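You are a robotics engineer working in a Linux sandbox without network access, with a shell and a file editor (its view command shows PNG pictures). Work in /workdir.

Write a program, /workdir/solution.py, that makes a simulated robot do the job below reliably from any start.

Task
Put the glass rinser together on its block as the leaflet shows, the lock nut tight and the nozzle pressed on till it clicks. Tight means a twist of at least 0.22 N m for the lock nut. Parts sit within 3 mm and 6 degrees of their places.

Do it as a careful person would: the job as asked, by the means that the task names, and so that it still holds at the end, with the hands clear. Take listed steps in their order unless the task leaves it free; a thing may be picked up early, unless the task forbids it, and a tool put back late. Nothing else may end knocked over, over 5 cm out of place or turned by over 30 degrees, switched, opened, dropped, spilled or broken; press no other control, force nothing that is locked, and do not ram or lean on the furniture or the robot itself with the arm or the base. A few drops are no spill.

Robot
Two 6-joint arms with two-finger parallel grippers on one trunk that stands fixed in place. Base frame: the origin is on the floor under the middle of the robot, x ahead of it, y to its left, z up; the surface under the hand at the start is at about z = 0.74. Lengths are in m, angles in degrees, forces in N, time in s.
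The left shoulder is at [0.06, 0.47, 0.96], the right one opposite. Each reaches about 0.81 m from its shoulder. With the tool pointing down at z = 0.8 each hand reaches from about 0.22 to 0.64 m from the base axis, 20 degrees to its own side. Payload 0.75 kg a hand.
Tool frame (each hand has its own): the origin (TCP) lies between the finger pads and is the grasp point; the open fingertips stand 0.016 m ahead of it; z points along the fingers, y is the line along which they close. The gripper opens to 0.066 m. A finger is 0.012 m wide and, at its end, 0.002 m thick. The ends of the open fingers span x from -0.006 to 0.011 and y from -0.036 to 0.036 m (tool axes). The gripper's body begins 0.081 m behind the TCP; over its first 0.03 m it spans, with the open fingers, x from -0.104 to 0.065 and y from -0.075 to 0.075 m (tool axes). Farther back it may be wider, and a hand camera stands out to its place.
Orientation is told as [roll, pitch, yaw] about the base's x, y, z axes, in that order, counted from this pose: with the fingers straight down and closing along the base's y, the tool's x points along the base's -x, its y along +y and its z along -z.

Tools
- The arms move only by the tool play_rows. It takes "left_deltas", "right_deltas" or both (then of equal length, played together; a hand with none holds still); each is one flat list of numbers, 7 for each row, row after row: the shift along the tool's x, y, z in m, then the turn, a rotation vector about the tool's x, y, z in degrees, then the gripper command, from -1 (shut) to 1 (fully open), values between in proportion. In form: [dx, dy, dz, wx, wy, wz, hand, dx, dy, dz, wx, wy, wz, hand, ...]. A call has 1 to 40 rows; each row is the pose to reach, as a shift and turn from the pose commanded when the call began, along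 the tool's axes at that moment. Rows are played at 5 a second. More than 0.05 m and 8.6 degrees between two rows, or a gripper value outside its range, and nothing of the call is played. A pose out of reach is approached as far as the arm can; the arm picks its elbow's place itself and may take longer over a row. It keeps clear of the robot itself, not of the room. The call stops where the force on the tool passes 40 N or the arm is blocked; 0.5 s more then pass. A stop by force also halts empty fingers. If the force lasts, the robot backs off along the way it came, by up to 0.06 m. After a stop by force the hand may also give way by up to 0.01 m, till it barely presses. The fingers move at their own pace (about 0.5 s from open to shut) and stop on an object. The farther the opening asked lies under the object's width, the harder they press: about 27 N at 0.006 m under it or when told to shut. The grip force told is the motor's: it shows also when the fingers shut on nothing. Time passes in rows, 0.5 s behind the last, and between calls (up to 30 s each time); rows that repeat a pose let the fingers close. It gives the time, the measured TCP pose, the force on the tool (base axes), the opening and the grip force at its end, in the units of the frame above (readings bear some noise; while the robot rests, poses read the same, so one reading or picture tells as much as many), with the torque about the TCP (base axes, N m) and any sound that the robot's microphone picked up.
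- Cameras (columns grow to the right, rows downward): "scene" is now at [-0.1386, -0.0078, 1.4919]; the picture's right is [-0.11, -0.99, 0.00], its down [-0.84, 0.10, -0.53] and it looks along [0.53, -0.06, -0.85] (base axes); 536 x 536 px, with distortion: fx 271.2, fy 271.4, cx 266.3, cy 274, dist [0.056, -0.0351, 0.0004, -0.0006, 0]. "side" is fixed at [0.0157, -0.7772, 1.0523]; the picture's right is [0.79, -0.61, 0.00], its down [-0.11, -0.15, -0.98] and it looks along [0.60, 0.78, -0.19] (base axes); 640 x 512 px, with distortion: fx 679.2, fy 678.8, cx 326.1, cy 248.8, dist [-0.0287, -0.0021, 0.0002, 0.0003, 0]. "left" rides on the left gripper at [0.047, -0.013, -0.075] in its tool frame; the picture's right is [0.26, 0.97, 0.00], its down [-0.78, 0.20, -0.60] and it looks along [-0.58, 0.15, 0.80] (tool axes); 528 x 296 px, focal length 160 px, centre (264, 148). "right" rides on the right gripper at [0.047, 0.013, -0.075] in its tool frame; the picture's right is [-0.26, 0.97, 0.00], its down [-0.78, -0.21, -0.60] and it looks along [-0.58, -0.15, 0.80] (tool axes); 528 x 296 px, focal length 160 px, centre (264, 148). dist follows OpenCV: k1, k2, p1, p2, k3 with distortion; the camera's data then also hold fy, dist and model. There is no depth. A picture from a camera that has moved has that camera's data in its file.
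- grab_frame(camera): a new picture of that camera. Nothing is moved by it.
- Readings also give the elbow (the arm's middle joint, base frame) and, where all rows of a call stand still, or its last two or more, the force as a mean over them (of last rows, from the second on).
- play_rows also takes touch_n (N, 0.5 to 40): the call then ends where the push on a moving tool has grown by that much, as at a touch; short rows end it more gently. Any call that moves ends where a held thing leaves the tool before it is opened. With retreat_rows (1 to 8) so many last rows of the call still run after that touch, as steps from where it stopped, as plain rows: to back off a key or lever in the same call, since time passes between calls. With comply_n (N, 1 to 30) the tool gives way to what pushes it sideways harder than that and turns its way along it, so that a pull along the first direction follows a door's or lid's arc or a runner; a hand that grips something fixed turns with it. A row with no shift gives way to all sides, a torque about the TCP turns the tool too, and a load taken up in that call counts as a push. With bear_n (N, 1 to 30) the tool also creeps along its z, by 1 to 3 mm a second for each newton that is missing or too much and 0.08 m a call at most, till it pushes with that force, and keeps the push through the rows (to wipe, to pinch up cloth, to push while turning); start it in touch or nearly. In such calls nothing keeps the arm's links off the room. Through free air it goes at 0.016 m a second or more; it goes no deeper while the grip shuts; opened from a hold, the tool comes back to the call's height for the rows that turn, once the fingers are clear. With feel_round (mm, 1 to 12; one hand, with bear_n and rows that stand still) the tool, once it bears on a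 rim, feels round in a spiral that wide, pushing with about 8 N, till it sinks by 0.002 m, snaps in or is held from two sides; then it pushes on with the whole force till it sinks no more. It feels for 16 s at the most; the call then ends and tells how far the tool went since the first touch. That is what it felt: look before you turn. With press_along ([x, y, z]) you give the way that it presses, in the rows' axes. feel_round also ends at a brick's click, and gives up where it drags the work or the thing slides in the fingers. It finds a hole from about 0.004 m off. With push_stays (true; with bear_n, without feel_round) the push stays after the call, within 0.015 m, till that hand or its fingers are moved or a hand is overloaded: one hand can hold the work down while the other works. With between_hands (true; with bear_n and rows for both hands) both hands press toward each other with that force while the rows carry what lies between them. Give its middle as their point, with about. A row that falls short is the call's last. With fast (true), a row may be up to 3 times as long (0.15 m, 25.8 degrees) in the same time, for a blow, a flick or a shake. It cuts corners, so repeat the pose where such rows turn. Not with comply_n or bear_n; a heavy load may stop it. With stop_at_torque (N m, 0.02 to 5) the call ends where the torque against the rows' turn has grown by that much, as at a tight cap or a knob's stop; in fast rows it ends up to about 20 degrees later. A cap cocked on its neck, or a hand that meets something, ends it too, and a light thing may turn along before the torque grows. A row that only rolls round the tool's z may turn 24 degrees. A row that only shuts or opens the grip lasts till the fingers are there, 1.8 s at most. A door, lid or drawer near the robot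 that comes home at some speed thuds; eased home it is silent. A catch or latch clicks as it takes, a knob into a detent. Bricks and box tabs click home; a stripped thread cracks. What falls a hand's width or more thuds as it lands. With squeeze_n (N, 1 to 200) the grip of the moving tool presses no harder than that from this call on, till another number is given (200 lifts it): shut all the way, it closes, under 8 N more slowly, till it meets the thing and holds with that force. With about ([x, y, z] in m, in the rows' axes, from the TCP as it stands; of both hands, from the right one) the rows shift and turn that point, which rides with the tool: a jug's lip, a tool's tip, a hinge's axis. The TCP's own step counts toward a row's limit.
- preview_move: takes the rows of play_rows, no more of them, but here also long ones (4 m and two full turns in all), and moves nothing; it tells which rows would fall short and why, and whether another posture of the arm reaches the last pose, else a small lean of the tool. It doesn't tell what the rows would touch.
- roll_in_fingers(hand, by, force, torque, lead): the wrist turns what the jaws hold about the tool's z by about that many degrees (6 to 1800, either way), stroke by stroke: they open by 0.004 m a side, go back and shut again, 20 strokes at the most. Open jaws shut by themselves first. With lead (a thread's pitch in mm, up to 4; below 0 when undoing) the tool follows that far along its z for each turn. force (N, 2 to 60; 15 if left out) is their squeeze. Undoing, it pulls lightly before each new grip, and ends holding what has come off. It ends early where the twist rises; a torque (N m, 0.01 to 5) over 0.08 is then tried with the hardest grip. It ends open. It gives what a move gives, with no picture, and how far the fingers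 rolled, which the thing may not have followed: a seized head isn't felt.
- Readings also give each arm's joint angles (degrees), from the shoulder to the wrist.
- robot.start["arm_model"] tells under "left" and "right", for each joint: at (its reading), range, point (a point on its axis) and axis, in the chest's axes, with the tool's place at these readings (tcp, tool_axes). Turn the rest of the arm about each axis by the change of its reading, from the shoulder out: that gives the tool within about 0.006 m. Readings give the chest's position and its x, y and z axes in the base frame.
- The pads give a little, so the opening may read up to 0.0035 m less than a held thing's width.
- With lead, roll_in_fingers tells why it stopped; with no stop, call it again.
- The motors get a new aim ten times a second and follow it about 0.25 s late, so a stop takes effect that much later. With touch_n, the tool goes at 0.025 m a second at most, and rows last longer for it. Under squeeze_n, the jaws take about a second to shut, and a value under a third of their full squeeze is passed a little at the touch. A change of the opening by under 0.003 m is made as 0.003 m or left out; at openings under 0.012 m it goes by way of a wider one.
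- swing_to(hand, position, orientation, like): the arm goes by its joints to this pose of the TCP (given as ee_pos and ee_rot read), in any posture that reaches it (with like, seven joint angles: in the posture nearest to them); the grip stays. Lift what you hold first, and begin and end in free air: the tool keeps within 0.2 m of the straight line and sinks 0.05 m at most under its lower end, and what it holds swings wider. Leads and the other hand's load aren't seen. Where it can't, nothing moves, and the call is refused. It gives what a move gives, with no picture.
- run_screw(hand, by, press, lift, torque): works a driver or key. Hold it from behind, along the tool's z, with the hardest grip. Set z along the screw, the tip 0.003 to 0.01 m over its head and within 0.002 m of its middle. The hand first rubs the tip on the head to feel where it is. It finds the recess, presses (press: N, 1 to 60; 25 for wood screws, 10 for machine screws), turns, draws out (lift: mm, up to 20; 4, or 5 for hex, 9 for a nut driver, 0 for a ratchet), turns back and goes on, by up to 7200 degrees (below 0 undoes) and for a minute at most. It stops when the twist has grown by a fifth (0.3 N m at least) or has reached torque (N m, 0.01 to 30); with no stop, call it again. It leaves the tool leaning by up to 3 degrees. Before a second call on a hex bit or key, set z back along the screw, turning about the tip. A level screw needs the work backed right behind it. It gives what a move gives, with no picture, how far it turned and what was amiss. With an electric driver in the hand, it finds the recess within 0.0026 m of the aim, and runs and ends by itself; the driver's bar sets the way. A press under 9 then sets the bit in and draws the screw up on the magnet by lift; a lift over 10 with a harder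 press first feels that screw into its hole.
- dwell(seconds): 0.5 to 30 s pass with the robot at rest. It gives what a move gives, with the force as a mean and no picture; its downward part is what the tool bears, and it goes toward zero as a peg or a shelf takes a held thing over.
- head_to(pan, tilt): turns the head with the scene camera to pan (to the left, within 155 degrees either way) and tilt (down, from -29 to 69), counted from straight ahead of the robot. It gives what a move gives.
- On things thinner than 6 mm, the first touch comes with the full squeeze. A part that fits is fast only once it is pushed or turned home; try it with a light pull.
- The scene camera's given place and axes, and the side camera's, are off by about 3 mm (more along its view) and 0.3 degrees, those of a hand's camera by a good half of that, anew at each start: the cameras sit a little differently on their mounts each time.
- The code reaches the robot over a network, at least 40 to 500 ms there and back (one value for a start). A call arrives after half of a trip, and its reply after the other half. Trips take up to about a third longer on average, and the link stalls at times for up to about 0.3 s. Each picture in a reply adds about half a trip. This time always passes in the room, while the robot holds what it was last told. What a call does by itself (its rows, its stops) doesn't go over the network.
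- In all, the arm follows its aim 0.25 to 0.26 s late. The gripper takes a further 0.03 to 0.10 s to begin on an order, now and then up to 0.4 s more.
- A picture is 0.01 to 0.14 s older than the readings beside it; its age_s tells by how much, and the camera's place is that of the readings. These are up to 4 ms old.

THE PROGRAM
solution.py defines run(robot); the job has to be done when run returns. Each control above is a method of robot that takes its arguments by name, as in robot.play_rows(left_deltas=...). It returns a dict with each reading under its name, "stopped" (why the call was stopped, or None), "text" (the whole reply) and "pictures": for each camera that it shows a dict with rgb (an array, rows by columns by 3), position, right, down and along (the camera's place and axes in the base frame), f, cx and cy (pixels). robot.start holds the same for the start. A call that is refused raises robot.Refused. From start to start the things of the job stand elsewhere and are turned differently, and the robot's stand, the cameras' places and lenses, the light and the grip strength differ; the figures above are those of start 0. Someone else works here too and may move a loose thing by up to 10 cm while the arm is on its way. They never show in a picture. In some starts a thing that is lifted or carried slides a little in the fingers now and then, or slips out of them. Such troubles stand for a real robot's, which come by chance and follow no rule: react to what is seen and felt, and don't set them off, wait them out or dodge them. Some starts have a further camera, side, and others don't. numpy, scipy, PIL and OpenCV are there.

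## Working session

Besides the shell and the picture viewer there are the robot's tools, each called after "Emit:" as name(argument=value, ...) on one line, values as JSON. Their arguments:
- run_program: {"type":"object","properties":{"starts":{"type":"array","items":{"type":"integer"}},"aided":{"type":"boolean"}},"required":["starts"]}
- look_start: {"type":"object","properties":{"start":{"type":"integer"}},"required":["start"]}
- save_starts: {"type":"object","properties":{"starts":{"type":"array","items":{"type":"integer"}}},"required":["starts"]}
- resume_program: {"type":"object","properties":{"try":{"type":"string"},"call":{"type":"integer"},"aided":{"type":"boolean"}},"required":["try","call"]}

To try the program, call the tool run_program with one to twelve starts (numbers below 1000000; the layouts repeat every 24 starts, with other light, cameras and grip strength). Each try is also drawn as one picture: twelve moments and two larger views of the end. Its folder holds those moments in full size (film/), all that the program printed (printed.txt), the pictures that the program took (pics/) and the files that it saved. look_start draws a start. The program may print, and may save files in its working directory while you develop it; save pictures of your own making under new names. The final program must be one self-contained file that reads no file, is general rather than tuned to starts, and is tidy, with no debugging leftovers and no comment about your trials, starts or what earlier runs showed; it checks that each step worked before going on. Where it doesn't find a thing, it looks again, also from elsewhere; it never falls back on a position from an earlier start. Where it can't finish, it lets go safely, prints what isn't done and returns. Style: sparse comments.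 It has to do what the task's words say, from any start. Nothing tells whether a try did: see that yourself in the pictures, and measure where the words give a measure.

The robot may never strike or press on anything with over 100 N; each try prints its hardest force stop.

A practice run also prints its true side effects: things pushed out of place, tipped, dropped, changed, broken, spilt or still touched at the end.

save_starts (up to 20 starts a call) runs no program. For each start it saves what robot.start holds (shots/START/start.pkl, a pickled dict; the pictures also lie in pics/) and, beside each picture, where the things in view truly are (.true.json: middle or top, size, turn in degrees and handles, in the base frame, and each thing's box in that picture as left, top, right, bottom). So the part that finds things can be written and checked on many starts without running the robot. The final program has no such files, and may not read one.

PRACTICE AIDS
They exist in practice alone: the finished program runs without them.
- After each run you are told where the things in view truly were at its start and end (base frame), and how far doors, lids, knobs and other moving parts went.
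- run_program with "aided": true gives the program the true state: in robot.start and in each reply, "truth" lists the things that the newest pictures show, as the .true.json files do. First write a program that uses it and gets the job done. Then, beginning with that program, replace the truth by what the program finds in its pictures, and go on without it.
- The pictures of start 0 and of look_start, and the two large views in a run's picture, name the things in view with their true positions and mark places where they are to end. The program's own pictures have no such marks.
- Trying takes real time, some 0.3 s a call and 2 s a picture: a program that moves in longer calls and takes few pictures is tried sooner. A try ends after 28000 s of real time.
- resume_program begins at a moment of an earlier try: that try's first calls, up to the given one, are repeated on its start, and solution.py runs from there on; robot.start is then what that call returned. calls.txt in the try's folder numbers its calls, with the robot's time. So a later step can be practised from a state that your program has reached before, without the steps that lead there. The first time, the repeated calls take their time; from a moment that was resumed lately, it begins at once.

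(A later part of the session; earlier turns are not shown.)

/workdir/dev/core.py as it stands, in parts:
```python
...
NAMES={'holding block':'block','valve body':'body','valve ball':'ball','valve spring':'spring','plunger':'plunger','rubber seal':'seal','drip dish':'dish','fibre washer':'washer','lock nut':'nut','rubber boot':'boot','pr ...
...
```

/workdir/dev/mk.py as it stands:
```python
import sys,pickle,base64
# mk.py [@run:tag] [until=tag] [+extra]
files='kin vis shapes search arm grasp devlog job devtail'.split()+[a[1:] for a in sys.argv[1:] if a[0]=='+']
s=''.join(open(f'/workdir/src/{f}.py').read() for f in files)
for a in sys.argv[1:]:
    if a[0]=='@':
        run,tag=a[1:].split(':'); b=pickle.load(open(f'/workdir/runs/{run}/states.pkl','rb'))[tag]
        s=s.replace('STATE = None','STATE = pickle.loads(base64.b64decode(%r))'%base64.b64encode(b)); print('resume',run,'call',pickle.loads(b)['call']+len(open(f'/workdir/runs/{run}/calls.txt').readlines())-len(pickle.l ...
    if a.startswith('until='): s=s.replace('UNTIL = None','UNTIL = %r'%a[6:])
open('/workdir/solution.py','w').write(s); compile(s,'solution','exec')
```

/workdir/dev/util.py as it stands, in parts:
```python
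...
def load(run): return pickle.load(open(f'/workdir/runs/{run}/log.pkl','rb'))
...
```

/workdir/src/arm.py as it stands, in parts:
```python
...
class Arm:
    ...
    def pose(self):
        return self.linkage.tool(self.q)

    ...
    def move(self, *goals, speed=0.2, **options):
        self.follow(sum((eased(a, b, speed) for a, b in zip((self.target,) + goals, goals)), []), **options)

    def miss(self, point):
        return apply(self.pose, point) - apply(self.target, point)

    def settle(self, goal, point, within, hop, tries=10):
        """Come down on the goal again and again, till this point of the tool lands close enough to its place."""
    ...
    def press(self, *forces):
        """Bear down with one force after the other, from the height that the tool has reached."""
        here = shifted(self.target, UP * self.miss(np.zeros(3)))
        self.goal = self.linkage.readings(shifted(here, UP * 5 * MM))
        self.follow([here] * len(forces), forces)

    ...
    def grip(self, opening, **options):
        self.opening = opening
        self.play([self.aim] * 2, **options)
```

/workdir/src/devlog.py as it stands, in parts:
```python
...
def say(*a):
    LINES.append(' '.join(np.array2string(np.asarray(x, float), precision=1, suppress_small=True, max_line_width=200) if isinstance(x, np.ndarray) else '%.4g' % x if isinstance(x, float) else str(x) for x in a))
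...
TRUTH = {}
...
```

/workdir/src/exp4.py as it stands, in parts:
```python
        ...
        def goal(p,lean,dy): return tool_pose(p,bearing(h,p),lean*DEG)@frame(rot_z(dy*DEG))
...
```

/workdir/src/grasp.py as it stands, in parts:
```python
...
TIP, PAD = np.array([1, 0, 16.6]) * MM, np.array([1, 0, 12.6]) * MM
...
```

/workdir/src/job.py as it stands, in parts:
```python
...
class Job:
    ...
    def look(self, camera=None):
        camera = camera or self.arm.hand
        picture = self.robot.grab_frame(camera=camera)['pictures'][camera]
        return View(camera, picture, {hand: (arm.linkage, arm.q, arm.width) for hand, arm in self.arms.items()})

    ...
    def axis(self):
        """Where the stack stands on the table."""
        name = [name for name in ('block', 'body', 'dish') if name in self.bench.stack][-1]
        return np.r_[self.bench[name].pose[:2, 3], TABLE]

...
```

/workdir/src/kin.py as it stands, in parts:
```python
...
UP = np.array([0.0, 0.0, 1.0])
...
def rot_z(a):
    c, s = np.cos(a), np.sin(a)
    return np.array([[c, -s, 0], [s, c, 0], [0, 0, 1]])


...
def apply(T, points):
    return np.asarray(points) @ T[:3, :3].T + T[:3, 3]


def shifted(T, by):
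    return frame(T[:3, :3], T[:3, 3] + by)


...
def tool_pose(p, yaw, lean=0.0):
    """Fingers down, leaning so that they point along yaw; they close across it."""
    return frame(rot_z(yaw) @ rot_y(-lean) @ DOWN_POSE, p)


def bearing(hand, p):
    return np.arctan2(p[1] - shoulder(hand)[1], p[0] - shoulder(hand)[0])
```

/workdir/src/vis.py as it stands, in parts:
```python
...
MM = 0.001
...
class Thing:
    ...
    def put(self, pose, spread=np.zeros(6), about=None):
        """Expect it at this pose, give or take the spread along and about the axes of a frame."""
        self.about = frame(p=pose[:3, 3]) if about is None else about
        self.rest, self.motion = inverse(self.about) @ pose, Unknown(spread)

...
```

```bash
cd /workdir; cat src/shapes.py src/grasp.py src/kin.py; cat dev/click.py
```

```text
# ---------------------------------------------------------------- the parts


def polygon(corners, z):
    return [[(*a, z), (*b, z)] for a, b in zip(corners, np.roll(corners, -1, 0))]


def hexagon(flats):
    return [flats / np.sqrt(3) * rot_z((k + 0.5) * np.pi / 3)[:2, 0] for k in range(6)]


def tray_rim(x, y, z, corner=20):
    return ([[(s * x, corner - y, z), (s * x, y - corner, z)] for s in (-1, 1)] +
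            [[(corner - x, s * y, z), (x - corner, s * y, z)] for s in (-1, 1)])


def star_pads(near, far, half, z):
    edges = [[(near, half, z), (far, half, z)], [(near, -half, z), (far, -half, z)], [(far, -half, z), (far, half, z)]]
    return np.concatenate([np.array(edges) @ rot_z(k * 0.4 * np.pi).T for k in range(5)])


class Tray(Shape):
    def curves(self, eye):
        """Each side shows its foot from outside and its lip from inside."""
        outside = [(eye - lip[0]) @ unit(lip.mean(0) * [1, 1, 0]) > 0.1 * eye[2] for lip in self.lines[:4]]
        return [], [self.lines[i + 4 * int(out)] for i, out in enumerate(outside)]


def ring(inner, outer, height, **more):
    return Shape([(0, inner, outer), (height, inner, outer)], **more)


TRAY = Tray(lines=tray_rim(132.6, 122.6, 11.6) + tray_rim(132.7, 122.7, 0.4))
CARD = [(0, -210, 0), (0, 210, 0), (135, 210, 265), (135, -210, 265)]
LEAFLET = Shape(lines=list(zip(CARD, np.roll(CARD, 1, 0))))
CARD_FACE = np.vstack([np.linspace((0, y, 0), (135, y, 265), 25) for y in range(-210, 211, 12)]) * MM
# The cups and ribs of the left tray.
FITTINGS = np.vstack([ring(0, r, top).skin + np.array([x, y, 0]) * MM
                      for x, y, r, top in ((0, 80, 11, 16), (-80.5, 70, 10, 9), (-80, 0, 6, 8))] +
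                     [Shape(lines=[[(-15, y + side, z), (15, y + side, z)] for side in (-2.5, 2.5) for z in (8, 13)]).skin
                      for y in (19, -15, -62, -90)])
SHAPES = {
    'block': Shape([(2, 0, 59.7), (39, 0, 59.7)], polygon(hexagon(30), 39.7)),
    'body': Shape([(0, 0, 13.8), (26.4, 0, 13.8), (26.4, 0, 20), (29.5, 0, 20), (29.5, 7.8, 12.4), (47.5, 7.8, 12.4),
                   (50, 7.8, 11.35)], polygon(hexagon(28), 0) + [[(*c, 0), (*c, 26.4)] for c in hexagon(28)],
                  faint=[(0, 1), (1, 1), (4, 0), (5, 0), (5, 1)]),
    'ball': Shape([(0, 0, 2), (3, 0, 5), (9, 0, 5), (12, 0, 2)], sphere=(6, 5.8), faint=[(k, 1) for k in range(4)]),
    'spring': ring(4.5, 6, 18),
    'plunger': Shape([(0, 0, 6.9), (36, 0, 6.9), (36, 0, 4.5), (52.7, 0, 4.5), (54, 0, 3.5)]),
    'seal': ring(13, 24.8, 4),
    'dish': Shape([(0, 13, 63.6), (4, 13, 63.6), (4, 60.8, 63.6), (20, 60.8, 63.6)], faint=[(1, 1), (2, 1)]),
    'washer': ring(12.85, 19.8, 3),
    'nut': ring(12.66, 18.65, 12),
    'boot': ring(7.2, 13.4, 16),
    'star': ring(4.8, 11.8, 8, lines=star_pads(16, 47.5, 3, 7), faint=[(0, 0), (0, 1)]),
    'nozzle': Shape([(0, 0, 8.4), (14.5, 0, 8.4), (23, 0, 2)], sphere=(14.5, 8.4), faint=[(1, 1), (2, 1)])}

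# ---------------------------------------------------------------- holds
# hand: the one that looks for it first; width, pad: its width and the pads' height where it is held;
# on: the part that it goes on; entry, depth, seat: the height over the table where its foot meets that part,
# how far it is led on from there, and where it ends. In mm and N.
Part = namedtuple('Part', 'hand width pad squeeze on entry depth seat')
PARTS = {'body': Part('left', 25, 37, 25, 'block', 40, 10, 26),
         'ball': Part('left', 12, 6, 8, 'body', 76, 0, 30),
         'spring': Part('left', 12, 12, 6, 'body', 76, 5, 42),
         'plunger': Part('left', 9, 45, 15, 'body', 76, 14, 60),
         'seal': Part('left', 50, 1.5, 5, 'body', 76, 16, 56),
         'dish': Part('right', 4, 10, 27, 'body', 76, 12, 60),
         'washer': Part('left', 40, 1, 10, 'body', 76, 6, 64),
         'nut': Part('left', 38, 7, 20, 'body', 76, 3, 75),
         'boot': Part('left', 27, 9, 6, 'plunger', 96, 12, 79),
         'star': Part('right', 7, 2, 27, 'plunger', 114, 14, 95.5),
         'nozzle': Part('right', 17, 9, 27, 'plunger', 114, 4, 104)}
TIP, PAD = np.array([1, 0, 16.6]) * MM, np.array([1, 0, 12.6]) * MM
HOUSINGS = [np.array(list(product(*spans))) * MM for spans in (((-104, 68), (-75, 75), (-150, -81)),
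                                                                ((30, 68), (-38, 38), (-81, -62)))]
REACH = 0.586
STATION = np.array([0.335, 0.005, TABLE])


def gripper(*openings):
    """Convex pieces that hold the hand while its fingers go between these openings; the blades come first."""
    return [np.vstack([both_fingers(piece, w)[side] for w in openings]) for piece in FINGER for side in (0, 1)] + HOUSINGS


def slant(T):
    return np.arccos(np.clip(-T[2, 2], -1, 1))


def strain(hand, T):
    """How awkward a pose is for the arm."""
    q = joints(hand, T) / DEG
    if stretch(hand, T) > REACH or q[1] > 68 or not 15 < q[4] < 115 or abs(q[3]) > 100 or abs(q[5]) > 125:
        return np.inf
    return 0.03 * abs(q[5]) + 0.03 * abs(q[3]) + 0.3 * max(35 - q[4], 0)


def facing(hand, p, distance, turn=0.0, lean=0.0, yaw=None):
    """The tool pointing at p from that far, leaning more if the arm's reach asks for it."""
    for tilt in np.arange(lean, 70 * DEG, DEG):
        T = tool_pose(p, bearing(hand, p) if yaw is None else yaw, tilt) @ frame(rot_z(-turn), [0, 0, -distance])
        if stretch(hand, T) < REACH - 5 * MM:
            break
    return T


def setting(hand, held, p, yaws=np.arange(0, 360, 10) * DEG):
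    """The easiest turn in which the hand can hold a part upright over p, and its strain."""
    strains = [strain(hand, frame(rot_z(yaw), p + UP * 0.012) @ inverse(held)) for yaw in yaws]
    return rot_z(yaws[np.argmin(strains)]), min(strains)


def holds(hand, thing):
    """Tool poses in the part's own frame, with the pads on it."""
    pad = UP * PARTS[thing.name].pad * MM
    for yaw in np.arange(0, 360, 72 if thing.name == 'star' else 10) * DEG:
        out = {'dish': [0, 0.0622 * SIDE[hand], 0], 'star': [0.023, 0, 0]}.get(thing.name, [0, 0, 0])
        for lean in np.arange(-20, 45, 4) if upright(thing.pose) else np.arange(-135, 136, 5):
            yield tool_pose(pad + rot_z(yaw) @ out, yaw, lean * DEG) @ frame(p=-PAD)


def fit_to_mount(hand, name, hold):
    """Whether the part can go on the stack as it is held."""
    steep = slant(hold) < {'nozzle': 10, 'spring': 58, 'plunger': 58, 'body': 58, 'boot': 52}.get(name, 45) * DEG
    return steep and setting(hand, inverse(hold), STATION + UP * PARTS[name].entry * MM)[1] < 20


def best_hold(hand, thing, bench, clear_of_floor):
    """The hold and the opening that keep the hand farthest from other things, at the least lean."""
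    width, options = PARTS[thing.name].width * MM, []
    floor = bench.floor(thing.middle[None], thing.name)[0]
    points = bench.obstacles(thing)
    points = points[near(thing.middle, 0.2, points)]
    for gap, gap_cost in ((6 * MM, 0), (3.5 * MM, 4)):
        opening = max(width + 2 * gap, 13 * MM)
        pieces = gripper(width, opening)
        planes = [ConvexHull(piece).equations for piece in pieces]
        for hold, aside in product(holds(hand, thing), (0, -2.5, 2.5)):
            T = thing.pose @ hold @ frame(p=[aside * MM, 0, 0])
            if slant(T) < 45 * DEG and abs(T[2, 1]) < 0.4:
                lift = max(floor + clear_of_floor - apply(T, np.vstack(pieces[:2]))[:, 2].min(), 0)
                T = shifted(T, UP * lift)
                cost = (strain(hand, shifted(T, UP * 0.02)) + (0.1 * slant(T) + 0.2 * slant(hold)) / DEG +
                        30 * abs(T[2, 1]) + 0.4 * (lift / MM) ** 2 + 2 * abs(aside) + gap_cost)
                if cost < np.inf and apply(T, np.vstack(pieces[2:]))[:, 2].min() > floor + 8 * MM:
                    options.append((cost, T, opening, planes))
    best = np.inf, None, None
    for cost, T, opening, planes in sorted(options, key=lambda option: option[0]):
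        if cost > best[0]:
            break
        seen, hold = apply(inverse(T), points), inverse(thing.pose) @ T
        clear = min((seen @ p[:, :3].T + p[:, 3]).max(1).min() - 3 * MM * (k > 1) for k, p in enumerate(planes))
        cost += 1.5 * max(5 - clear / MM, 0) ** 2
        if cost < best[0]:
            cost += 25 * (not fit_to_mount(hand, thing.name, hold))
        if cost < best[0]:
            best = cost, hold, opening
            info = clear / MM, slant(T) / DEG, slant(hold) / DEG, joints(hand, T)[5] / DEG, opening / MM, apply(hold, PAD) / MM  # dev
    if best[1] is None:
        raise Mishap(f'the {thing.name} lies out of reach')
    say('  hold cost', best[0], 'clear, slant, lean, q5, opening, pad', *info)  # dev
    return best[1:]
from collections import namedtuple
from itertools import product

import cv2
import numpy as np
from scipy.spatial import ConvexHull
from scipy.spatial.transform import Rotation

# ---------------------------------------------------------------- geometry
UP = np.array([0.0, 0.0, 1.0])
DOWN_POSE = np.diag([-1.0, 1.0, -1.0])
SIDE = {'left': 1.0, 'right': -1.0}
UPPER, CRANK, FORE, HAND = 0.30585, np.radians(11.227), 0.3, 0.1997


def rot(vector):
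    return cv2.Rodrigues(np.asarray(vector, float))[0]


def rotvec(R):
    return Rotation.from_matrix(R).as_rotvec()


def rot_y(a):
    c, s = np.cos(a), np.sin(a)
    return np.array([[c, 0, s], [0, 1, 0], [-s, 0, c]])


def rot_z(a):
    c, s = np.cos(a), np.sin(a)
    return np.array([[c, -s, 0], [s, c, 0], [0, 0, 1]])


def frame(R=np.eye(3), p=(0, 0, 0)):
    T = np.eye(4)
    T[:3, :3], T[:3, 3] = R, p
    return T


def inverse(T):
    return frame(T[:3, :3].T, -T[:3, :3].T @ T[:3, 3])


def apply(T, points):
    return np.asarray(points) @ T[:3, :3].T + T[:3, 3]


def shifted(T, by):
    return frame(T[:3, :3], T[:3, 3] + by)


def wrap(angle, period=2 * np.pi):
    return (angle + period / 2) % period - period / 2


def unit(v):
    return v / np.maximum(np.linalg.norm(v, axis=-1, keepdims=True), 1e-12)


def shoulder(hand):
    return np.array([0.06, 0.47 * SIDE[hand], 0.96])


def chain(hand, q):
    """Tool frame, and the points and axes of the six joints."""
    p = shoulder(hand)
    R1 = rot_z(q[0])
    elbow = p + R1 @ rot_y(q[1] + CRANK)[:, 2] * UPPER
    R3 = R1 @ rot_y(q[1] + q[2])
    wrist = elbow + R3[:, 2] * FORE
    R5 = R3 @ rot_z(q[3]) @ rot_y(q[4])
    tool = frame(R5 @ rot_z(q[5]), wrist + R5[:, 2] * HAND)
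    points = np.array([p, p, elbow, wrist, wrist, wrist])
    axes = np.array([UP, R1[:, 1], R1[:, 1], R3[:, 2], R5[:, 1], R5[:, 2]])
    return tool, points, axes


def forward(hand, q):
    return chain(hand, q)[0]


def stretch(hand, T):
    return np.linalg.norm(T[:3, 3] - HAND * T[:3, 2] - shoulder(hand))


def joints(hand, T):
    w = T[:3, 3] - HAND * T[:3, 2] - shoulder(hand)
    d = min(np.linalg.norm(w), UPPER + FORE - 1e-6)
    q0 = np.arctan2(w[1], w[0])
    bend = np.arccos((d * d - UPPER ** 2 - FORE ** 2) / (2 * UPPER * FORE))
    lean = np.arctan2(np.hypot(w[0], w[1]), w[2]) - np.arctan2(FORE * np.sin(bend), UPPER + FORE * np.cos(bend))
    M = (rot_z(q0) @ rot_y(lean + bend)).T @ T[:3, :3]
    return np.array([q0, lean - CRANK, bend + CRANK, np.arctan2(M[1, 2], M[0, 2]),
                     np.arccos(np.clip(M[2, 2], -1, 1)), np.arctan2(M[2, 1], -M[2, 0])])


def read_pose(reply, hand):
    R = Rotation.from_euler('xyz', reply[hand + '_ee_rot'], degrees=True).as_matrix()
    return frame(R @ DOWN_POSE, reply[hand + '_ee_pos'])


def tool_pose(p, yaw, lean=0.0):
    """Fingers down, leaning so that they point along yaw; they close across it."""
    return frame(rot_z(yaw) @ rot_y(-lean) @ DOWN_POSE, p)


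def bearing(hand, p):
    return np.arctan2(p[1] - shoulder(hand)[1], p[0] - shoulder(hand)[0])
from util import *
for run in sys.argv[1:]:
    T={}; out=[]; snap=''
    for i,(n,k,r,note) in enumerate(load(run)):
        for t in r.get('truth',[]): T[t['name']]=t
        if 'right_ee_pos' in r: last=r; snap='SNAP' if 'heard' in r.get('text','') else ''
        if n=='grab_frame' and note.get('tag')=='click':
            c=lambda n:np.round(np.array(T[n]['centre'])*1e3).astype(int) if n in T else np.zeros(3,int); b=c('valve body')
            out.append('F%.0f n%d,%d,%d t%d p%d t%d s%d t%d b%d %s'%(last['right_contact_force'][2],*(c('spray nozzle')-[b[0],b[1],856]),T['spray nozzle']['tilt'],c('plunger')[2]-827,T['plunger']['tilt'],c('valve spring')[2]-791,T['valve spring']['tilt'],c('valve ball')[2]-776,snap))
            if snap: break
    print(run[9:],' | '.join(out[-6:]))
```

```bash
cd /workdir/dev; ls ../runs | tail -30 | tr '\n' ' '; echo; python3 click.py 028_start72 028_start73 028_start75 028_start77 028_start79 028_start81 028_start82 026_start60; cat util.py | head -40
```

```text
024_start50 024_start51 024_start52 024_start53 024_start54 024_start55 024_start56 024_start57 024_start58 024_start59 025_start60 025_start61 025_start69 026_start60 027_start60 028_start72 028_start73 028_start74 028_start75 028_start76 028_start77 028_start78 028_start79 028_start80 028_start81 028_start82 028_start83 029_start60 030_start60 031_start75 
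72 
73 F6 n-1,0,5 t2 p-1 t0 s0 t0 b0  | F7 n-1,-1,4 t2 p-1 t1 s-1 t1 b0  | F11 n-1,0,4 t1 p0 t1 s0 t1 b0  | F8 n-3,-1,0 t1 p0 t4 s0 t4 b0 SNAP
75 F6 n-3,-1,5 t6 p-1 t2 s0 t1 b0  | F9 n-3,-1,4 t6 p-1 t2 s-1 t1 b0  | F8 n-3,-1,4 t6 p-1 t2 s-1 t2 b0  | F10 n-3,-2,2 t5 p-3 t3 s-2 t2 b0  | F8 n-3,-3,-4 t5 p-7 t4 s-7 t1 b0  | F16 n-2,-2,-5 t5 p-9 t3 s-8 t1 b0 
77 F6 n0,1,6 t3 p-1 t2 s0 t2 b0  | F8 n0,1,5 t3 p-1 t1 s-1 t1 b0  | F7 n0,0,4 t3 p-1 t1 s-1 t1 b0  | F9 n0,-1,3 t2 p-1 t1 s-1 t1 b0  | F9 n-1,-1,1 t3 p0 t2 s0 t2 b0  | F14 n-1,-1,-3 t3 p-3 t2 s-3 t2 b0 
79 F8 n-2,0,-4 t2 p-7 t3 s0 t3 b0  | F13 n-2,0,-6 t1 p-9 t3 s0 t3 b0  | F4 n0,0,3 t2 p0 t1 s0 t3 b0  | F8 n0,1,2 t2 p-1 t1 s0 t3 b0  | F8 n-1,0,2 t2 p-1 t2 s0 t3 b0  | F10 n-2,0,-1 t2 p-1 t2 s0 t3 b0 SNAP
81 F6 n0,0,5 t3 p0 t1 s0 t1 b0  | F8 n-1,1,4 t4 p-1 t2 s-1 t1 b0  | F8 n-2,-1,4 t3 p-1 t2 s-1 t2 b0  | F9 n-2,-1,3 t4 p-1 t3 s-1 t2 b0  | F10 n-3,-1,-1 t4 p-1 t3 s-1 t3 b0 SNAP
82 F12 n-2,1,-1 t2 p-5 t3 s-5 t1 b0  | F0 n2,3,3 t3 p0 t4 s0 t5 b0  | F7 n1,3,3 t2 p0 t4 s0 t4 b0  | F6 n1,3,-1 t3 p-3 t4 s-2 t3 b0  | F1 n2,3,6 t6 p4 t3 s0 t5 b0  | F4 n2,3,2 t6 p-1 t3 s0 t3 b0 
60 F4 n-1,0,6 t1 p-1 t2 s0 t1 b0  | F6 n-2,0,6 t1 p-1 t2 s0 t1 b0  | F8 n-2,1,4 t1 p-1 t2 s-1 t1 b0  | F13 n-2,0,3 t2 p-1 t2 s0 t2 b0  | F9 n-3,-1,0 t2 p-1 t4 s0 t2 b0 SNAP
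import sys,pickle,glob,json,os
sys.path.insert(0,'/workdir/src'); sys.path.insert(0,'/workdir/dev')
from kin import *
np.set_printoptions(precision=4,suppress=True,linewidth=180)
def load(run): return pickle.load(open(f'/workdir/runs/{run}/log.pkl','rb'))
def camT(p): return frame(np.array([p['right'],p['down'],p['along']]).T,p['position'])
def montage(ims,cols,out='/workdir/dev/m.png',scale=1):
    ims=[cv2.imread(i) if isinstance(i,str) else i for i in ims]
    if scale!=1: ims=[cv2.resize(i,None,fx=scale,fy=scale,interpolation=cv2.INTER_CUBIC if scale>1 else cv2.INTER_AREA) for i in ims]
    h=max(i.shape[0] for i in ims); w=max(i.shape[1] for i in ims)
    ims=[cv2.copyMakeBorder(i,0,h-i.shape[0],0,w-i.shape[1],cv2.BORDER_CONSTANT) for i in ims]
    while len(ims)%cols: ims.append(np.zeros_like(ims[0]))
    cv2.imwrite(out,np.vstack([np.hstack(ims[i:i+cols]) for i in range(0,len(ims),cols)]))
def label(im,t):
    im=im.copy(); cv2.putText(im,t,(3,14),0,0.45,(0,0,0),3); cv2.putText(im,t,(3,14),0,0.45,(0,255,255),1); return im
def plot(series,w=620,h=260,title='',lines=True):
    im=np.full((h,w,3),255,np.uint8); cols=[(200,0,0),(0,0,220),(0,150,0),(0,140,220),(150,0,150),(0,0,0),(150,150,0),(120,120,120)]
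    X=np.concatenate([np.asarray(s[0],float) for s in series]); Y=np.concatenate([np.asarray(s[1],float) for s in series])
    x0,x1,y0,y1=X.min(),X.max()+1e-9,Y.min(),Y.max()+1e-9
    def ticks(a,b):
        st=10**np.floor(np.log10((b-a)/2)); st*=1 if (b-a)/st<8 else 2
        return np.arange(np.ceil(a/st)*st,b,st)
    fx=lambda x:int(40+(x-x0)/(x1-x0)*(w-50)); fy=lambda y:int(h-20-(y-y0)/(y1-y0)*(h-35))
    for t in ticks(x0,x1): cv2.line(im,(fx(t),0),(fx(t),h-15),(225,225,225)); cv2.putText(im,f'{t:.4g}' if abs(t)>1e-9 else '0',(fx(t)-8,h-4),0,0.35,(0,0,0))
    for t in ticks(y0,y1): cv2.line(im,(35,fy(t)),(w,fy(t)),(225,225,225)); cv2.putText(im,f'{t:.4g}' if abs(t)>1e-9 else '0',(1,fy(t)+4),0,0.35,(0,0,0))
    for i,s in enumerate(series):
        P=[(fx(a),fy(b)) for a,b in zip(s[0],s[1])]
        if lines: cv2.polylines(im,[np.array(P)],False,cols[i%8],1,cv2.LINE_AA)
        for p in P: cv2.circle(im,p,2,cols[i%8],-1)
    cv2.putText(im,title,(45,12),0,0.45,(0,0,0)); return im
def shots(run):
    """list of dict(cam,file,pic,truth,note,read) for every grab_frame"""
    log=load(run); files=sorted(glob.glob(f'/workdir/runs/{run}/pics/*.png'),key=lambda f:int(os.path.basename(f).split('_')[0])); files=[f for f in files if not os.path.basename(f).startswith('000_')]
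    out=[]; last=log[0][2]
    grabs=[i for i,e in enumerate(log) if e[0]=='grab_frame']
    files=files[len(files)-len(grabs):]
    for i,(n,k,r,note) in enumerate(log):
        if 'left_ee_pos' in r: last=r
        if n=='grab_frame':
            f=files[len(out)]; c=k['camera']; assert c in f
```

```bash
cd /workdir; for r in 029_start* 030_start*; do :; done; for r in runs/029* runs/030* runs/027*; do echo $r; head -c 3500 $r/dev.txt; done; cat src/exp15.py src/exp14.py
```

```text
runs/029_start60
STATE bring_the_block_within_reach 0 t 67.5
Traceback (most recent call last):
  File "solution.py", line 1605, in run
    _run(robot)
    ~~~~^^^^^^^
  File "solution.py", line 1557, in run
    job.attempt(*todo[0][1:])
    ~~~~~~~~~~~^^^^^^^^^^^^^^
  File "solution.py", line 1527, in attempt
    return step(*arguments)
  File "solution.py", line 1622, in _go
    s.travel(shifted(T,[-.06,0,.03])); a.move(T,speed=.06); w=s.look(); say('shot',w.project(c)); a.move(shifted(T,[-.06,0,.03])); n+=1
    ~~~~~~~~^^^^^^^^^^^^^^^^^^^^^^^^^
  File "solution.py", line 1069, in travel
    arm.follow(eased(arm.target, up, 0.15) + way + eased(over, goal, 0.1))
    ~~~~~~~~~~^^^^^^^^^^^^^^^^^^^^^^^^^^^^^^^^^^^^^^^^^^^^^^^^^^^^^^^^^^^^
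  File "solution.py", line 841, in follow
    self.play(aims + aims[-1:] * rest, **options)
    ~~~~~~~~~^^^^^^^^^^^^^^^^^^^^^^^^^^^^^^^^^^^^
  File "solution.py", line 828, in play
    self.command('play_rows', **{self.hand + '_deltas': [float(v) for v in rows]}, **options)
    ~~~~~~~~~~~~^^^^^^^^^^^^^^^^^^^^^^^^^^^^^^^^^^^^^^^^^^^^^^^^^^^^^^^^^^^^^^^^^^^^^^^^^^^^^
  File "solution.py", line 809, in command
    self.snapped |= any(line.startswith('heard') and ('snap' in line or 'click' in line)
    ^^^^^^^^^^^^
AttributeError: 'Arm' object has no attribute 'snapped'

wall 7 sim 77.7
runs/030_start60
STATE bring_the_block_within_reach 0 t 67.5
shot [437.5  40.2]
shot [93.7 58.6]
shot [70.2 36.7]
shot [468.9  53.4]
shot [431.9  35.2]
shot [296.8  34.3]
shot [42.8 35. ]
shot [80.2 47.2]
shot [173.3  41.2]
shot [456.5  80.3]
wall 79 sim 177.8
runs/027_start60
STATE bring_the_block_within_reach 0 t 67.5
shot [197.5  47.5]
shot [211.3  52.2]
shot [198.   52.1]
shot [201.4  50.6]
shot [184.9  75.5]
wall 26 sim 109.0

def _go(s):
    b=s.bench; P=b['leaflet'].pose; e=np.array([135,0,265])/297.4; rng=np.random.default_rng(0); a=s.arm
    c=apply(P,(e*42+[0,160,0])*MM); up=P[:3,:3]@e; v=s.look(); obs=b.obstacles(None); res=[]; planes=[ConvexHull(p).equations for p in gripper(OPEN)]; G=np.vstack(gripper(OPEN))
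    for k in range(30000):
        T=tool_pose(c+rng.uniform([-.12,-.12,-.02],[0,.12,.06]),rng.uniform(-1.5,1),rng.uniform(0,1.1))@frame(rot_z(rng.uniform(-1.5,1.5)))
        if strain(a.hand,T)>20 or apply(T,G)[:,2].min()<.77: continue
        uv=v.pixels(apply(inverse(T@a.linkage.mount),c+np.array([up*.018,-up*.018,P[:3,1]*.015,-P[:3,1]*.015])))
        if sample(v.clear,uv,cv2.INTER_NEAREST).min()>0: res.append((-np.linalg.norm(uv[0]-uv[1])*np.linalg.norm(uv[2]-uv[3])**.5,k,T))
    n=0
    for m,k,T in sorted(res):
        seen=apply(inverse(T),obs)
        if min((seen@p[:,:3].T+p[:,3]).max(1).min() for p in planes)>.014:
            s.travel(shifted(T,[-.06,0,.03])); a.move(T,speed=.06); w=s.look(); say('shot',w.project(c)); a.move(shifted(T,[-.06,0,.03])); n+=1
            if n==10: break
    raise SystemExit
Job.fetch_block=_go
def facing(h,p,d,turn=0,lean=0):
    for le in range(lean,70):
        T=tool_pose(p,bearing(h,p),le*DEG)@frame(rot_z(-turn*DEG),[0,0,-d])
        if stretch(h,T)<.575: break
    return T
def run(robot):
    robot = Logged(robot)
    try:
        arms={h:Arm(robot,h) for h in SIDE}; look=lambda c:robot.grab_frame(camera=c)
        park={h:tool_pose([.33,.47*SIDE[h],.93],0) for h in SIDE}
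        for h,a in arms.items(): a.swing(park[h])
        robot.head_to(pan=0,tilt=52); look('scene')
        for h,a in arms.items():
            c=tpose('tray'+h[0].upper())[:3,3]; b=tpose('block')[:3,3]+UP*.04; st=np.array([.335,.01,.74])
            if h=='left': P=[(c+[-.14,.13,0],.2,0,0),(c+[-.04,.15,0],.18,-35,0),(c+[.09,.15,0],.18,30,10),(c+[-.04,.04,0],.22,-10,15),(c+[.1,-.03,0],.16,15,10),(c+[0,0,0],.17,20,0),(c+[-.1,-.02,0],.17,45,0),(b,.13,-25,10),(st,.13,50,0)]
            else: P=[(c+[-.05,-.05,0],.22,25,10),(c+[.04,0,0],.17,-25,10),(c+[-.09,0,0],.16,-45,0),(b,.13,25,10),(st,.13,-50,0)]
            for p,d,t,le in P: a.move(facing(h,p,d,t,le)); look(h)
            a.move(tool_pose([.3,.2*SIDE[h],.93],0),park[h])
        look('scene')
    except Exception: say(traceback.format_exc())
    finally: robot.save()
```

```bash
cd /workdir/src; cat > exp17.py <<'E'

def rep(s,what):
    a=s.arm; s.look(); c=lambda n:np.array(TRUTH[n]['centre'])*1e3; h=lambda n:(c(n)[2]+sum(TRUTH[n]['foot_top_z'])*500)/2; b=c('body')
    say(what,'F',np.array(a.reply['right_contact_force']),'tip',(apply(a.pose,TIP)-s.axis)*1e3,'w%.1f'%(a.width*1e3),'n',(c('nozzle')-b)[:2],'t%d r%.1f p%.1f t%d s%.1f boot%.0f star%.0f t%d'%(TRUTH['nozzle']['tilt'],h('nozzle')-h('plunger')-29,h('plunger')-827,TRUTH['plunger']['tilt'],h('spring')-791,h('boot')-827,h('star')-840,TRUTH['star']['tilt']),'SNAP' if a.snapped else '')
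def _go(s):
    a=s.arm; rep(s,'start'); top=apply(a.pose@s.held.pose,UP*.023)
    a.grip(.03); rep(s,'open'); s.held.hand=None; s.held.put(a.pose@s.held.pose); s.held=None
    T=tool_pose(np.r_[s.axis[:2],top[2]]+UP*(TIP[2]+.002),bearing('right',s.axis))
    a.move(shifted(a.target,UP*.022),shifted(T,UP*.004),speed=.04); a.grip(.012); a.settle(T,TIP,.7*MM,UP*.006); rep(s,'over')
    a.move(shifted(T,-UP*.005),speed=.01); rep(s,'touch')
    for f in range(2,17):
        a.trim = np.clip(a.trim - 0.5 * (a.miss(TIP) * [1, 1, 0]) @ rot_z(a.goal[0]), -8 * MM, 8 * MM)
        a.press(f,f); rep(s,'press %d'%f)
    for f in (10,6,2,-2,-5):
        a.press(f,f); rep(s,'press %d'%f)
    a.move(shifted(a.target,UP*.02),speed=.02); rep(s,'off')
    raise SystemExit
Job.mount=lambda s,name:_go(s)
E
python3 ../dev/mk.py @028_start75:click +exp17
```

```text
resume 028_start75 call 528
```

Emit:
resume_program(try="028_start75", call=528, aided=true)

```text
start 75: the program ran to its end; ended at 1170 s after 57 calls; force stops 0; side effects: none; picture: runs/032_start75/film.png
truly, at the start (base frame, m): holding block middle [0.462, 0.035, 0.76], turned -87.0 degrees; valve body middle [0.629, 0.265, 0.769], turned 142.0 degrees; valve ball middle [0.44, 0.286, 0.75], turned 61.0 degrees; valve spring middle [0.613, 0.202, 0.753], turned -159.0 degrees; plunger middle [0.61, 0.367, 0.771], turned 166.0 degrees; rubber seal middle [0.538, 0.257, 0.755], turned -90.0 degrees; drip dish middle [0.601, -0.216, 0.754], turned -87.0 degrees; fibre washer middle [0.538, 0.179, 0.754], turned -90.0 degrees; rubber boot middle [0.449, 0.419, 0.748], turned -179.0 degrees; press star middle [0.476, -0.13, 0.76], turned -87.0 degrees; lock nut middle [0.616, 0.423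, 0.746], turned 20.0 degrees; spray nozzle middle [0.472, -0.242, 0.756], turned -87.0 degrees; parts tray middle [0.544, -0.178, 0.751], turned -87.0 degrees; parts tray middle [0.538, 0.255, 0.748], turned -90.0 degrees
truly, at the end (base frame, m): holding block middle [0.343, 0.007, 0.76], turned -81.0 degrees; drip dish middle [0.342, 0.007, 0.81], turned -37.0 degrees; fibre washer middle [0.342, 0.007, 0.805], turned -66.0 degrees; rubber boot middle [0.343, 0.008, 0.827], turned 129.0 degrees; press star middle [0.341, 0.007, 0.84], turned -150.0 degrees; lock nut middle [0.343, 0.007, 0.813], turned -57.0 degrees; spray nozzle middle [0.344, 0.009, 0.856], turned -64.0 degrees; parts tray middle [0.544, -0.178, 0.751], turned -87.0 degrees; parts tray middle [0.538, 0.255, 0.748], turned -90.0 degrees
CRASH
```

```bash
cd /workdir; grep -v settle runs/032_start75/dev.txt | head -40
```

```text
STATE nozzle 0 t 1115
start F [ 5.2  9.4 -0.6] tip [  0.6   0.9 115.2] w15.6 n [0. 1.] t2 r6.0 p-0.2 t2 s0.0 boot-0 star-0 t2 
open F [1.  1.9 1.3] tip [  0.7   1.  115.2] w29.5 n [1. 2.] t1 r6.0 p-0.2 t2 s0.0 boot0 star-0 t3 
over F [-1.1  0.3  1.4] tip [ -0.6  -0.4 138.8] w11.5 n [1. 2.] t1 r6.0 p-0.2 t2 s0.0 boot0 star-0 t3 
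touch F [-0.6  1.1  2.2] tip [ -0.6  -0.  134. ] w11.5 n [1. 2.] t1 r6.0 p-0.2 t2 s0.0 boot0 star-0 t3 
press 2 F [1.7 3.7 3.9] tip [ -0.8  -1.5 131.7] w11.8 n [0. 2.] t1 r5.5 p-0.2 t2 s0.0 boot0 star-0 t3 
press 3 F [-2.5 -4.   3.4] tip [ -0.7  -2.  131.4] w12.0 n [0. 2.] t1 r5.5 p-0.2 t2 s0.0 boot0 star-0 t3 
press 4 F [-0.7 -2.1  6.1] tip [ -0.3  -1.6 131.3] w12.0 n [1. 2.] t1 r5.5 p-0.2 t2 s0.0 boot0 star-0 t3 
press 5 F [-4.5 -7.5  5.8] tip [ -0.2  -0.8 131.2] w12.0 n [1. 3.] t1 r5.2 p-0.2 t2 s0.0 boot0 star-0 t3 
press 6 F [0.6 1.2 8.2] tip [  0.6  -0.  130.9] w12.0 n [1. 3.] t2 r5.2 p-0.2 t2 s0.0 boot0 star-0 t3 
press 7 F [ 1.8  5.1 10.6] tip [  0.9   0.5 129.8] w12.0 n [1. 3.] t4 r4.2 p-0.2 t2 s0.0 boot0 star-0 t3 
press 8 F [ 1.   4.4 10. ] tip [ -0.9  -0.2 128.3] w12.7 n [0. 3.] t7 r3.5 p-0.2 t2 s0.0 boot0 star-0 t3 
press 9 F [-0.9 -0.2  7.7] tip [ -1.8  -1.7 125. ] w13.7 n [-1.  2.] t2 r1.5 p-0.2 t2 s0.0 boot-0 star-0 t2 
   ! 30 heard: snap
press 10 F [ 0.3 -0.4 11.5] tip [ -1.3  -1.  123. ] w13.9 n [0. 3.] t3 r0.2 p-0.2 t2 s0.0 boot0 star-0 t3 SNAP
press 11 F [-1.  -1.5 13.4] tip [ -1.   -0.6 122.7] w13.9 n [0. 3.] t3 r0.2 p-0.2 t2 s0.0 boot0 star-0 t3 SNAP
press 12 F [ 3.1  4.5 15.9] tip [ -0.6   0.2 122.4] w13.9 n [0. 3.] t4 r0.2 p-0.2 t2 s0.0 boot0 star-0 t4 SNAP
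press 13 F [-1.  -0.3 14.6] tip [ -0.6  -0.7 122.3] w14.2 n [0. 3.] t3 r0.2 p-0.2 t2 s0.0 boot0 star-0 t3 SNAP
press 14 F [ 2.1  4.5 16.7] tip [ -0.4  -0.6 122.3] w14.2 n [0. 3.] t3 r0.2 p-0.2 t2 s0.0 boot0 star-0 t3 SNAP
press 15 F [-1.2 -4.4 15.9] tip [ -1.2  -2.  122.2] w14.4 n [0. 2.] t2 r0.0 p-0.2 t2 s0.0 boot-0 star-0 t2 SNAP
press 16 F [ 0.5 -1.8 19.1] tip [ -0.9  -1.5 121.9] w14.6 n [0. 2.] t3 r0.0 p-0.2 t2 s0.0 boot-0 star-0 t3 SNAP
press 10 F [-2.3 -2.  11.3] tip [ -0.4  -0.9 121.7] w14.6 n [0. 2.] t3 r0.2 p-0.2 t2 s0.0 boot0 star-0 t3 SNAP
press 6 F [ 1.2  2.  10. ] tip [ -0.1  -0.6 121.7] w14.6 n [1. 3.] t3 r0.2 p-0.2 t2 s0.0 boot0 star-0 t3 SNAP
press 2 F [2.  3.6 5.7] tip [  0.1  -0.3 121.6] w14.6 n [1. 3.] t3 r0.2 p-0.2 t2 s0.0 boot0 star-0 t3 SNAP
press -2 F [1.9 5.4 3.5] tip [  0.6  -0.8 121.9] w14.6 n [2. 2.] t3 r0.2 p-0.2 t2 s0.0 boot0 star-0 t3 SNAP
press -5 F [3.8 7.3 2. ] tip [  0.7  -1.1 122. ] w14.6 n [2. 2.] t3 r0.2 p-0.2 t2 s0.0 boot0 star-0 t3 SNAP
   ! 54 stopped in row 3 (right hand): the held thing left the tool; the commanded pose is now the measured one
MISHAP stopped in row 3 (right hand): the held thing left the tool; the commanded pose is now the measured one
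start F [-3.3 -4.9 -1.8] tip [  0.4  -1.3 154.8] w12.2 n [1. 2.] t3 r0.2 p-0.2 t2 s0.0 boot0 star-0 t3 SNAP
Traceback (most recent call last):
  File "solution.py", line 1605, in run
    _run(robot)
    ~~~~^^^^^^^
  File "solution.py", line 1557, in run
    job.attempt(*todo[0][1:])
    ~~~~~~~~~~~^^^^^^^^^^^^^^
  File "solution.py", line 1527, in attempt
    return step(*arguments)
  File "solution.py", line 1626, in <lambda>
    Job.mount=lambda s,name:_go(s)
```

```bash
cd /workdir/src; cat > exp18.py <<'E'

def rep(s,what):
    a=s.arm; s.look(); c=lambda n:np.array(TRUTH[n]['centre'])*1e3; h=lambda n:(c(n)[2]+sum(TRUTH[n]['foot_top_z'])*500)/2; b=c('body')
    vis=''.join(NAMES[t['name']][:2] for t in s.robot.log[-1][2]['truth'] if NAMES.get(t['name']) in ('ball','spring','plunger'))
    say(what,'F',np.array(a.reply['right_contact_force']),'tip',(apply(a.pose,TIP)-s.axis)*1e3,'w%.1f'%(a.width*1e3),'n',(c('nozzle')-b)[:2],'%.1f t%d p%.1f t%d s%.1f b%.1f boot%.0f star%.0f t%d'%(h('nozzle')-856,TRUTH['nozzle']['tilt'],h('plunger')-827,TRUTH['plunger']['tilt'],h('spring')-791,h('ball')-776,h('boot')-827,h('star')-840,TRUTH['star']['tilt']),vis,'SNAP' if a.snapped else '')
def _go(s):
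    a=s.arm; foot=s.held.pose[:3,3]
    for f in range(2,21,2):
        a.trim = np.clip(a.trim - 0.5 * (a.miss(foot) * [1, 1, 0]) @ rot_z(a.goal[0]), -8 * MM, 8 * MM)
        a.press(f,f); rep(s,'press %d'%f)
        if apply(a.pose,foot)[2]<.8445: break
    top=apply(a.pose@s.held.pose,UP*.029); s.held.hand=None; s.held.put(a.pose@s.held.pose); s.held=None
    a.press(5,0,-3); rep(s,'eased'); a.grip(.03); rep(s,'open')
    T=tool_pose(np.r_[s.axis[:2],top[2]]+UP*(TIP[2]+.002),bearing('right',s.axis))
    a.move(shifted(a.target,UP*.03),shifted(T,UP*.004),speed=.04); a.grip(.012); a.settle(T,TIP,.7*MM,UP*.006); rep(s,'over')
    a.move(shifted(T,-UP*.005),speed=.01); rep(s,'touch')
    for f in range(2,25,2):
        a.trim = np.clip(a.trim - 0.5 * (a.miss(TIP) * [1, 1, 0]) @ rot_z(a.goal[0]), -8 * MM, 8 * MM)
        a.press(f,f); rep(s,'press %d'%f)
    for d in ([0,-4,0],[4,0,0],[-4,0,0]):
        a.trim=a.trim+np.array(d)@rot_z(a.goal[0])*MM; a.press(20,20,20); rep(s,'side')
    raise SystemExit
Job.mount=lambda s,name:_go(s)
E
python3 ../dev/mk.py @028_start75:click +exp18
```

```text
resume 028_start75 call 528
```

Emit:
resume_program(try="028_start75", call=528, aided=true)

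```text
start 75: the program ran to its end; ended at 1165 s after 53 calls; force stops 0; side effects: gr star is still touched; gr nozzle is still touched; picture: runs/033_start75/film.png
truly, at the start (base frame, m): holding block middle [0.462, 0.035, 0.76], turned -87.0 degrees; valve body middle [0.629, 0.265, 0.769], turned 142.0 degrees; valve ball middle [0.44, 0.286, 0.75], turned 61.0 degrees; valve spring middle [0.613, 0.202, 0.753], turned -159.0 degrees; plunger middle [0.61, 0.367, 0.771], turned 166.0 degrees; rubber seal middle [0.538, 0.257, 0.755], turned -90.0 degrees; drip dish middle [0.601, -0.216, 0.754], turned -87.0 degrees; fibre washer middle [0.538, 0.179, 0.754], turned -90.0 degrees; rubber boot middle [0.449, 0.419, 0.748], turned -179.0 degrees; press star middle [0.476, -0.13, 0.76], turned -87.0 degrees; lock nut middle [0.616, 0.423, 0.746], turned 20.0 degrees; spray nozzle middle [0.472, -0.242, 0.756], turned -87.0 degrees; parts tray middle [0.544, -0.178, 0.751], turned -87.0 degrees; parts tray middle [0.538, 0.255, 0.748], turned -90.0 degrees
truly, at the end (base frame, m): holding block middle [0.343, 0.007, 0.76], turned -81.0 degrees; drip dish middle [0.342, 0.008, 0.81], turned -36.0 degrees; fibre washer middle [0.342, 0.008, 0.805], turned -65.0 degrees; rubber boot middle [0.343, 0.008, 0.823], turned 123.0 degrees; press star middle [0.34, 0.006, 0.834], turned -148.0 degrees; lock nut middle [0.343, 0.008, 0.813], turned -56.0 degrees; spray nozzle middle [0.342, 0.007, 0.85], turned -58.0 degrees; parts tray middle [0.544, -0.178, 0.751], turned -87.0 degrees; parts tray middle [0.538, 0.255, 0.748], turned -90.0 degrees
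```

```bash
cd /workdir; grep -v settle runs/033_start75/dev.txt | head -40
```

```text
STATE nozzle 0 t 1115
press 2 F [-1.6 -3.1  3.9] tip [ -1.4   0.3 114.7] w15.6 n [-3.  0.] 4.8 t2 p-0.2 t2 s0.0 b0.0 boot-3 star-1 t3  
press 4 F [-0.4 -0.6  7.2] tip [ -1.7   0.4 113.6] w15.6 n [-3.  1.] 3.8 t2 p-0.2 t2 s0.0 b0.0 boot-3 star-1 t3  
press 6 F [-3.1 -4.9  8.2] tip [ -2.2  -0.6 112.8] w15.6 n [-3.  0.] 3.2 t2 p-0.2 t2 s0.0 b0.0 boot-2 star-2 t4  
press 8 F [-1.1 -2.2  8.4] tip [ -2.1   0.4 111.9] w15.6 n [-3.  1.] 2.2 t2 p-0.2 t2 s0.0 b0.0 boot-3 star-3 t3  
press 10 F [-1.7 -2.6  7. ] tip [ -1.8  -0.9 106.2] w15.6 n [-3. -1.] -3.8 t2 p-0.2 t2 s0.0 b0.0 boot-3 star-4 t2  
eased F [-0.6  1.1  2.2] tip [ -0.3   1.1 106.8] w15.6 n [-1.  2.] -2.8 t2 p-0.2 t2 s0.0 b0.0 boot-3 star-4 t0  
open F [-1.  -1.4  0.8] tip [  0.    1.2 106.7] w29.5 n [-1.  3.] 4.2 t1 p-0.2 t2 s0.0 b0.0 boot-3 star-0 t3  
over F [-0.7  1.8  1.8] tip [ -0.   -1.4 133.5] w11.5 n [-1.  2.] 4.2 t1 p-0.2 t2 s0.0 b0.0 boot-3 star-0 t2  
touch F [1.7 2.6 4.7] tip [  0.8  -0.1 130.2] w11.8 n [1. 2.] 4.2 t1 p-0.2 t2 s0.0 b0.0 boot-3 star-0 t3  
press 2 F [3.1 6.2 7.9] tip [  0.7  -0.3 129.4] w12.0 n [1. 2.] 3.8 t1 p-0.2 t2 s0.0 b0.0 boot-3 star-1 t3  
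press 4 F [3.7 5.1 9.8] tip [  0.9  -0.7 128.5] w12.0 n [1. 2.] 2.8 t1 p-0.2 t2 s0.0 b0.0 boot-3 star-2 t3  
press 6 F [2.5 5.3 8.7] tip [  0.7  -2.  126.6] w12.0 n [1. 0.] 0.8 t1 p-0.2 t2 s0.0 b0.0 boot-3 star-4 t1  
press 8 F [1.5 2.1 8.4] tip [ -0.6  -3.8 122.2] w12.0 n [ 0. -1.] -3.8 t1 p-0.2 t2 s0.0 b0.0 boot-3 star-4 t0  
press 10 F [-2.1 -3.8 10. ] tip [ -0.4  -2.9 118.9] w14.2 n [ 0. -1.] -4.0 t0 p-0.2 t2 s0.0 b0.0 boot-3 star-4 t0  
press 12 F [ 1.   1.3 18.1] tip [  0.4  -1.7 118.8] w14.2 n [0. 1.] -3.8 t1 p-0.2 t2 s0.0 b0.0 boot-3 star-4 t1  
press 14 F [-3.7 -5.4 17.6] tip [  0.1  -2.2 118.5] w14.4 n [0. 0.] -4.0 t0 p-0.2 t2 s0.0 b0.0 boot-3 star-4 t0  
press 16 F [-1.8 -5.1 18.5] tip [ -0.   -1.9 118.2] w14.6 n [0. 0.] -4.0 t0 p-0.2 t2 s0.0 b0.0 boot-3 star-4 t0  
press 18 F [ 1.  0. 22.] tip [  0.2  -1.6 117.5] w15.1 n [0. 0.] -4.0 t1 p-0.2 t2 s0.0 b0.0 boot-3 star-4 t1  
press 20 F [ 0.2 -1.4 22.8] tip [  0.1  -1.5 117.3] w15.1 n [0. 1.] -4.0 t0 p-0.2 t2 s0.0 b0.0 boot-3 star-4 t0  
press 22 F [ 2.7  2.6 12.1] tip [ -1.4  -3.7 100.8] w16.3 n [-1. -1.] -5.8 t1 p-0.2 t2 s0.0 b0.0 boot-4 star-6 t0  
press 24 F [-0.7 -2.8 28.9] tip [-1.8 -3.4 97.6] w15.1 n [-1.  0.] -6.2 t0 p-0.2 t2 s0.0 b0.0 boot-4 star-7 t0  
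side F [ 0.8 -0.7 26.6] tip [-1.8 -3.4 97.6] w15.1 n [-1.  0.] -6.2 t1 p-0.2 t2 s0.0 b0.0 boot-4 star-7 t0  
side F [-1.8 -4.  26.5] tip [-1.5 -3.2 97.6] w15.1 n [-1.  0.] -6.2 t1 p-0.2 t2 s0.0 b0.0 boot-4 star-6 t0  
side F [ 0.7  1.4 25.7] tip [-1.6 -3.3 97.6] w15.1 n [-1.  0.] -6.2 t1 p-0.2 t2 s0.0 b0.0 boot-4 star-6 t0  
wall 119 sim 1165.0
```

```bash
cd /workdir/dev; python3 - <<'E'
from util import *
for run in ('028_start75','028_start77','028_start73','031_start75','032_start75'):
    out=[]
    for i,(n,k,r,note) in enumerate(load(run)):
        if 'truth' in r and (note.get('tag') in('click',) or run[:3]!='028'):
            T={t['name']:t for t in r['truth']}
            out.append(n[0]+':'+''.join(c for c,nm in zip('BbspS',('valve body','valve ball','valve spring','plunger','press star')) if nm in T))
    print(run,' '.join(out[:40]))
L=load('028_start75')
for t in L[530][2]['truth']:
    if t['name'] in ('valve ball','valve spring','plunger','spray nozzle'): print(t)
E
```

```text
028_start75 p:BbspS g:BbspS p:BbspS g:BbspS p:BbspS g:BbspS p:BbspS g:BbspS p:BbspS g:BbspS p:BbspS g:BbspS p:BbspS g:BbspS p:BbspS p:BbspS s:BbspS p:BbspS g:BbspS p:BbspS g:BbspS p:BbspS g:BbspS p:BbspS g:BbspS p:BbspS g:BbspS p:BbspS g:BbspS p:BbspS p:BbspS s:BbspS p:BbspS g:BbspS p:BbspS g:BbspS p:BbspS g:BbspS p:BbspS g:BbspS
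028_start77 p:BbspS g:BbspS p:BbspS g:BbspS p:BbspS g:BbspS p:BbspS g:BbspS p:BbspS g:BbspS p:BbspS g:BbspS p:BbspS p:BbspS s:BbspS
028_start73 p:BbspS g:BbspS p:BbspS g:BbspS p:BbspS g:BbspS p:BbspS g:BbspS p:BbspS p:BbspS p:BbspS p:BbspS g:BbspS p:BbspS g:BbspS
031_start75 s:BbspS g:BbspS p:BbspS g:BbspS p:BbspS g:BbspS d:BbspS g:BbspS p:BbspS g:BbspS d:BbspS g:BbspS p:BbspS g:BbspS p:BbspS g:BbspS p:BbspS g:BbspS p:BbspS g:BbspS p:BbspS g:BbspS p:BbspS g:BbspS p:BbspS g:BbspS p:BbspS g:BbspS
032_start75 s:S g:S p:S g:S p:S p:S p:S p:S p:S p:S p:S g:S p:S g:S p:S g:S p:S g:S p:S g:S p:S g:S p:S g:S p:S g:S p:S g:S p:S g:S p:S g:S p:S g:S p:S g:S p:S g:S p:S g:S
{'name': 'valve ball', 'centre': [0.342, 0.006, 0.776], 'size': [0.012, 0.012, 0.012], 'yaw': 49.0, 'tilt': 23, 'foot_top_z': [0.767, 0.784]}
{'name': 'valve spring', 'centre': [0.343, 0.007, 0.791], 'size': [0.012, 0.012, 0.018], 'yaw': 165.0, 'tilt': 3, 'foot_top_z': [0.781, 0.8]}
{'name': 'plunger', 'centre': [0.342, 0.008, 0.827], 'size': [0.014, 0.014, 0.054], 'yaw': 126.0, 'tilt': 3, 'foot_top_z': [0.799, 0.854]}
{'name': 'spray nozzle', 'centre': [0.341, 0.009, 0.861], 'size': [0.017, 0.017, 0.024], 'yaw': -58.0, 'tilt': 2, 'foot_top_z': [0.848, 0.874]}
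```

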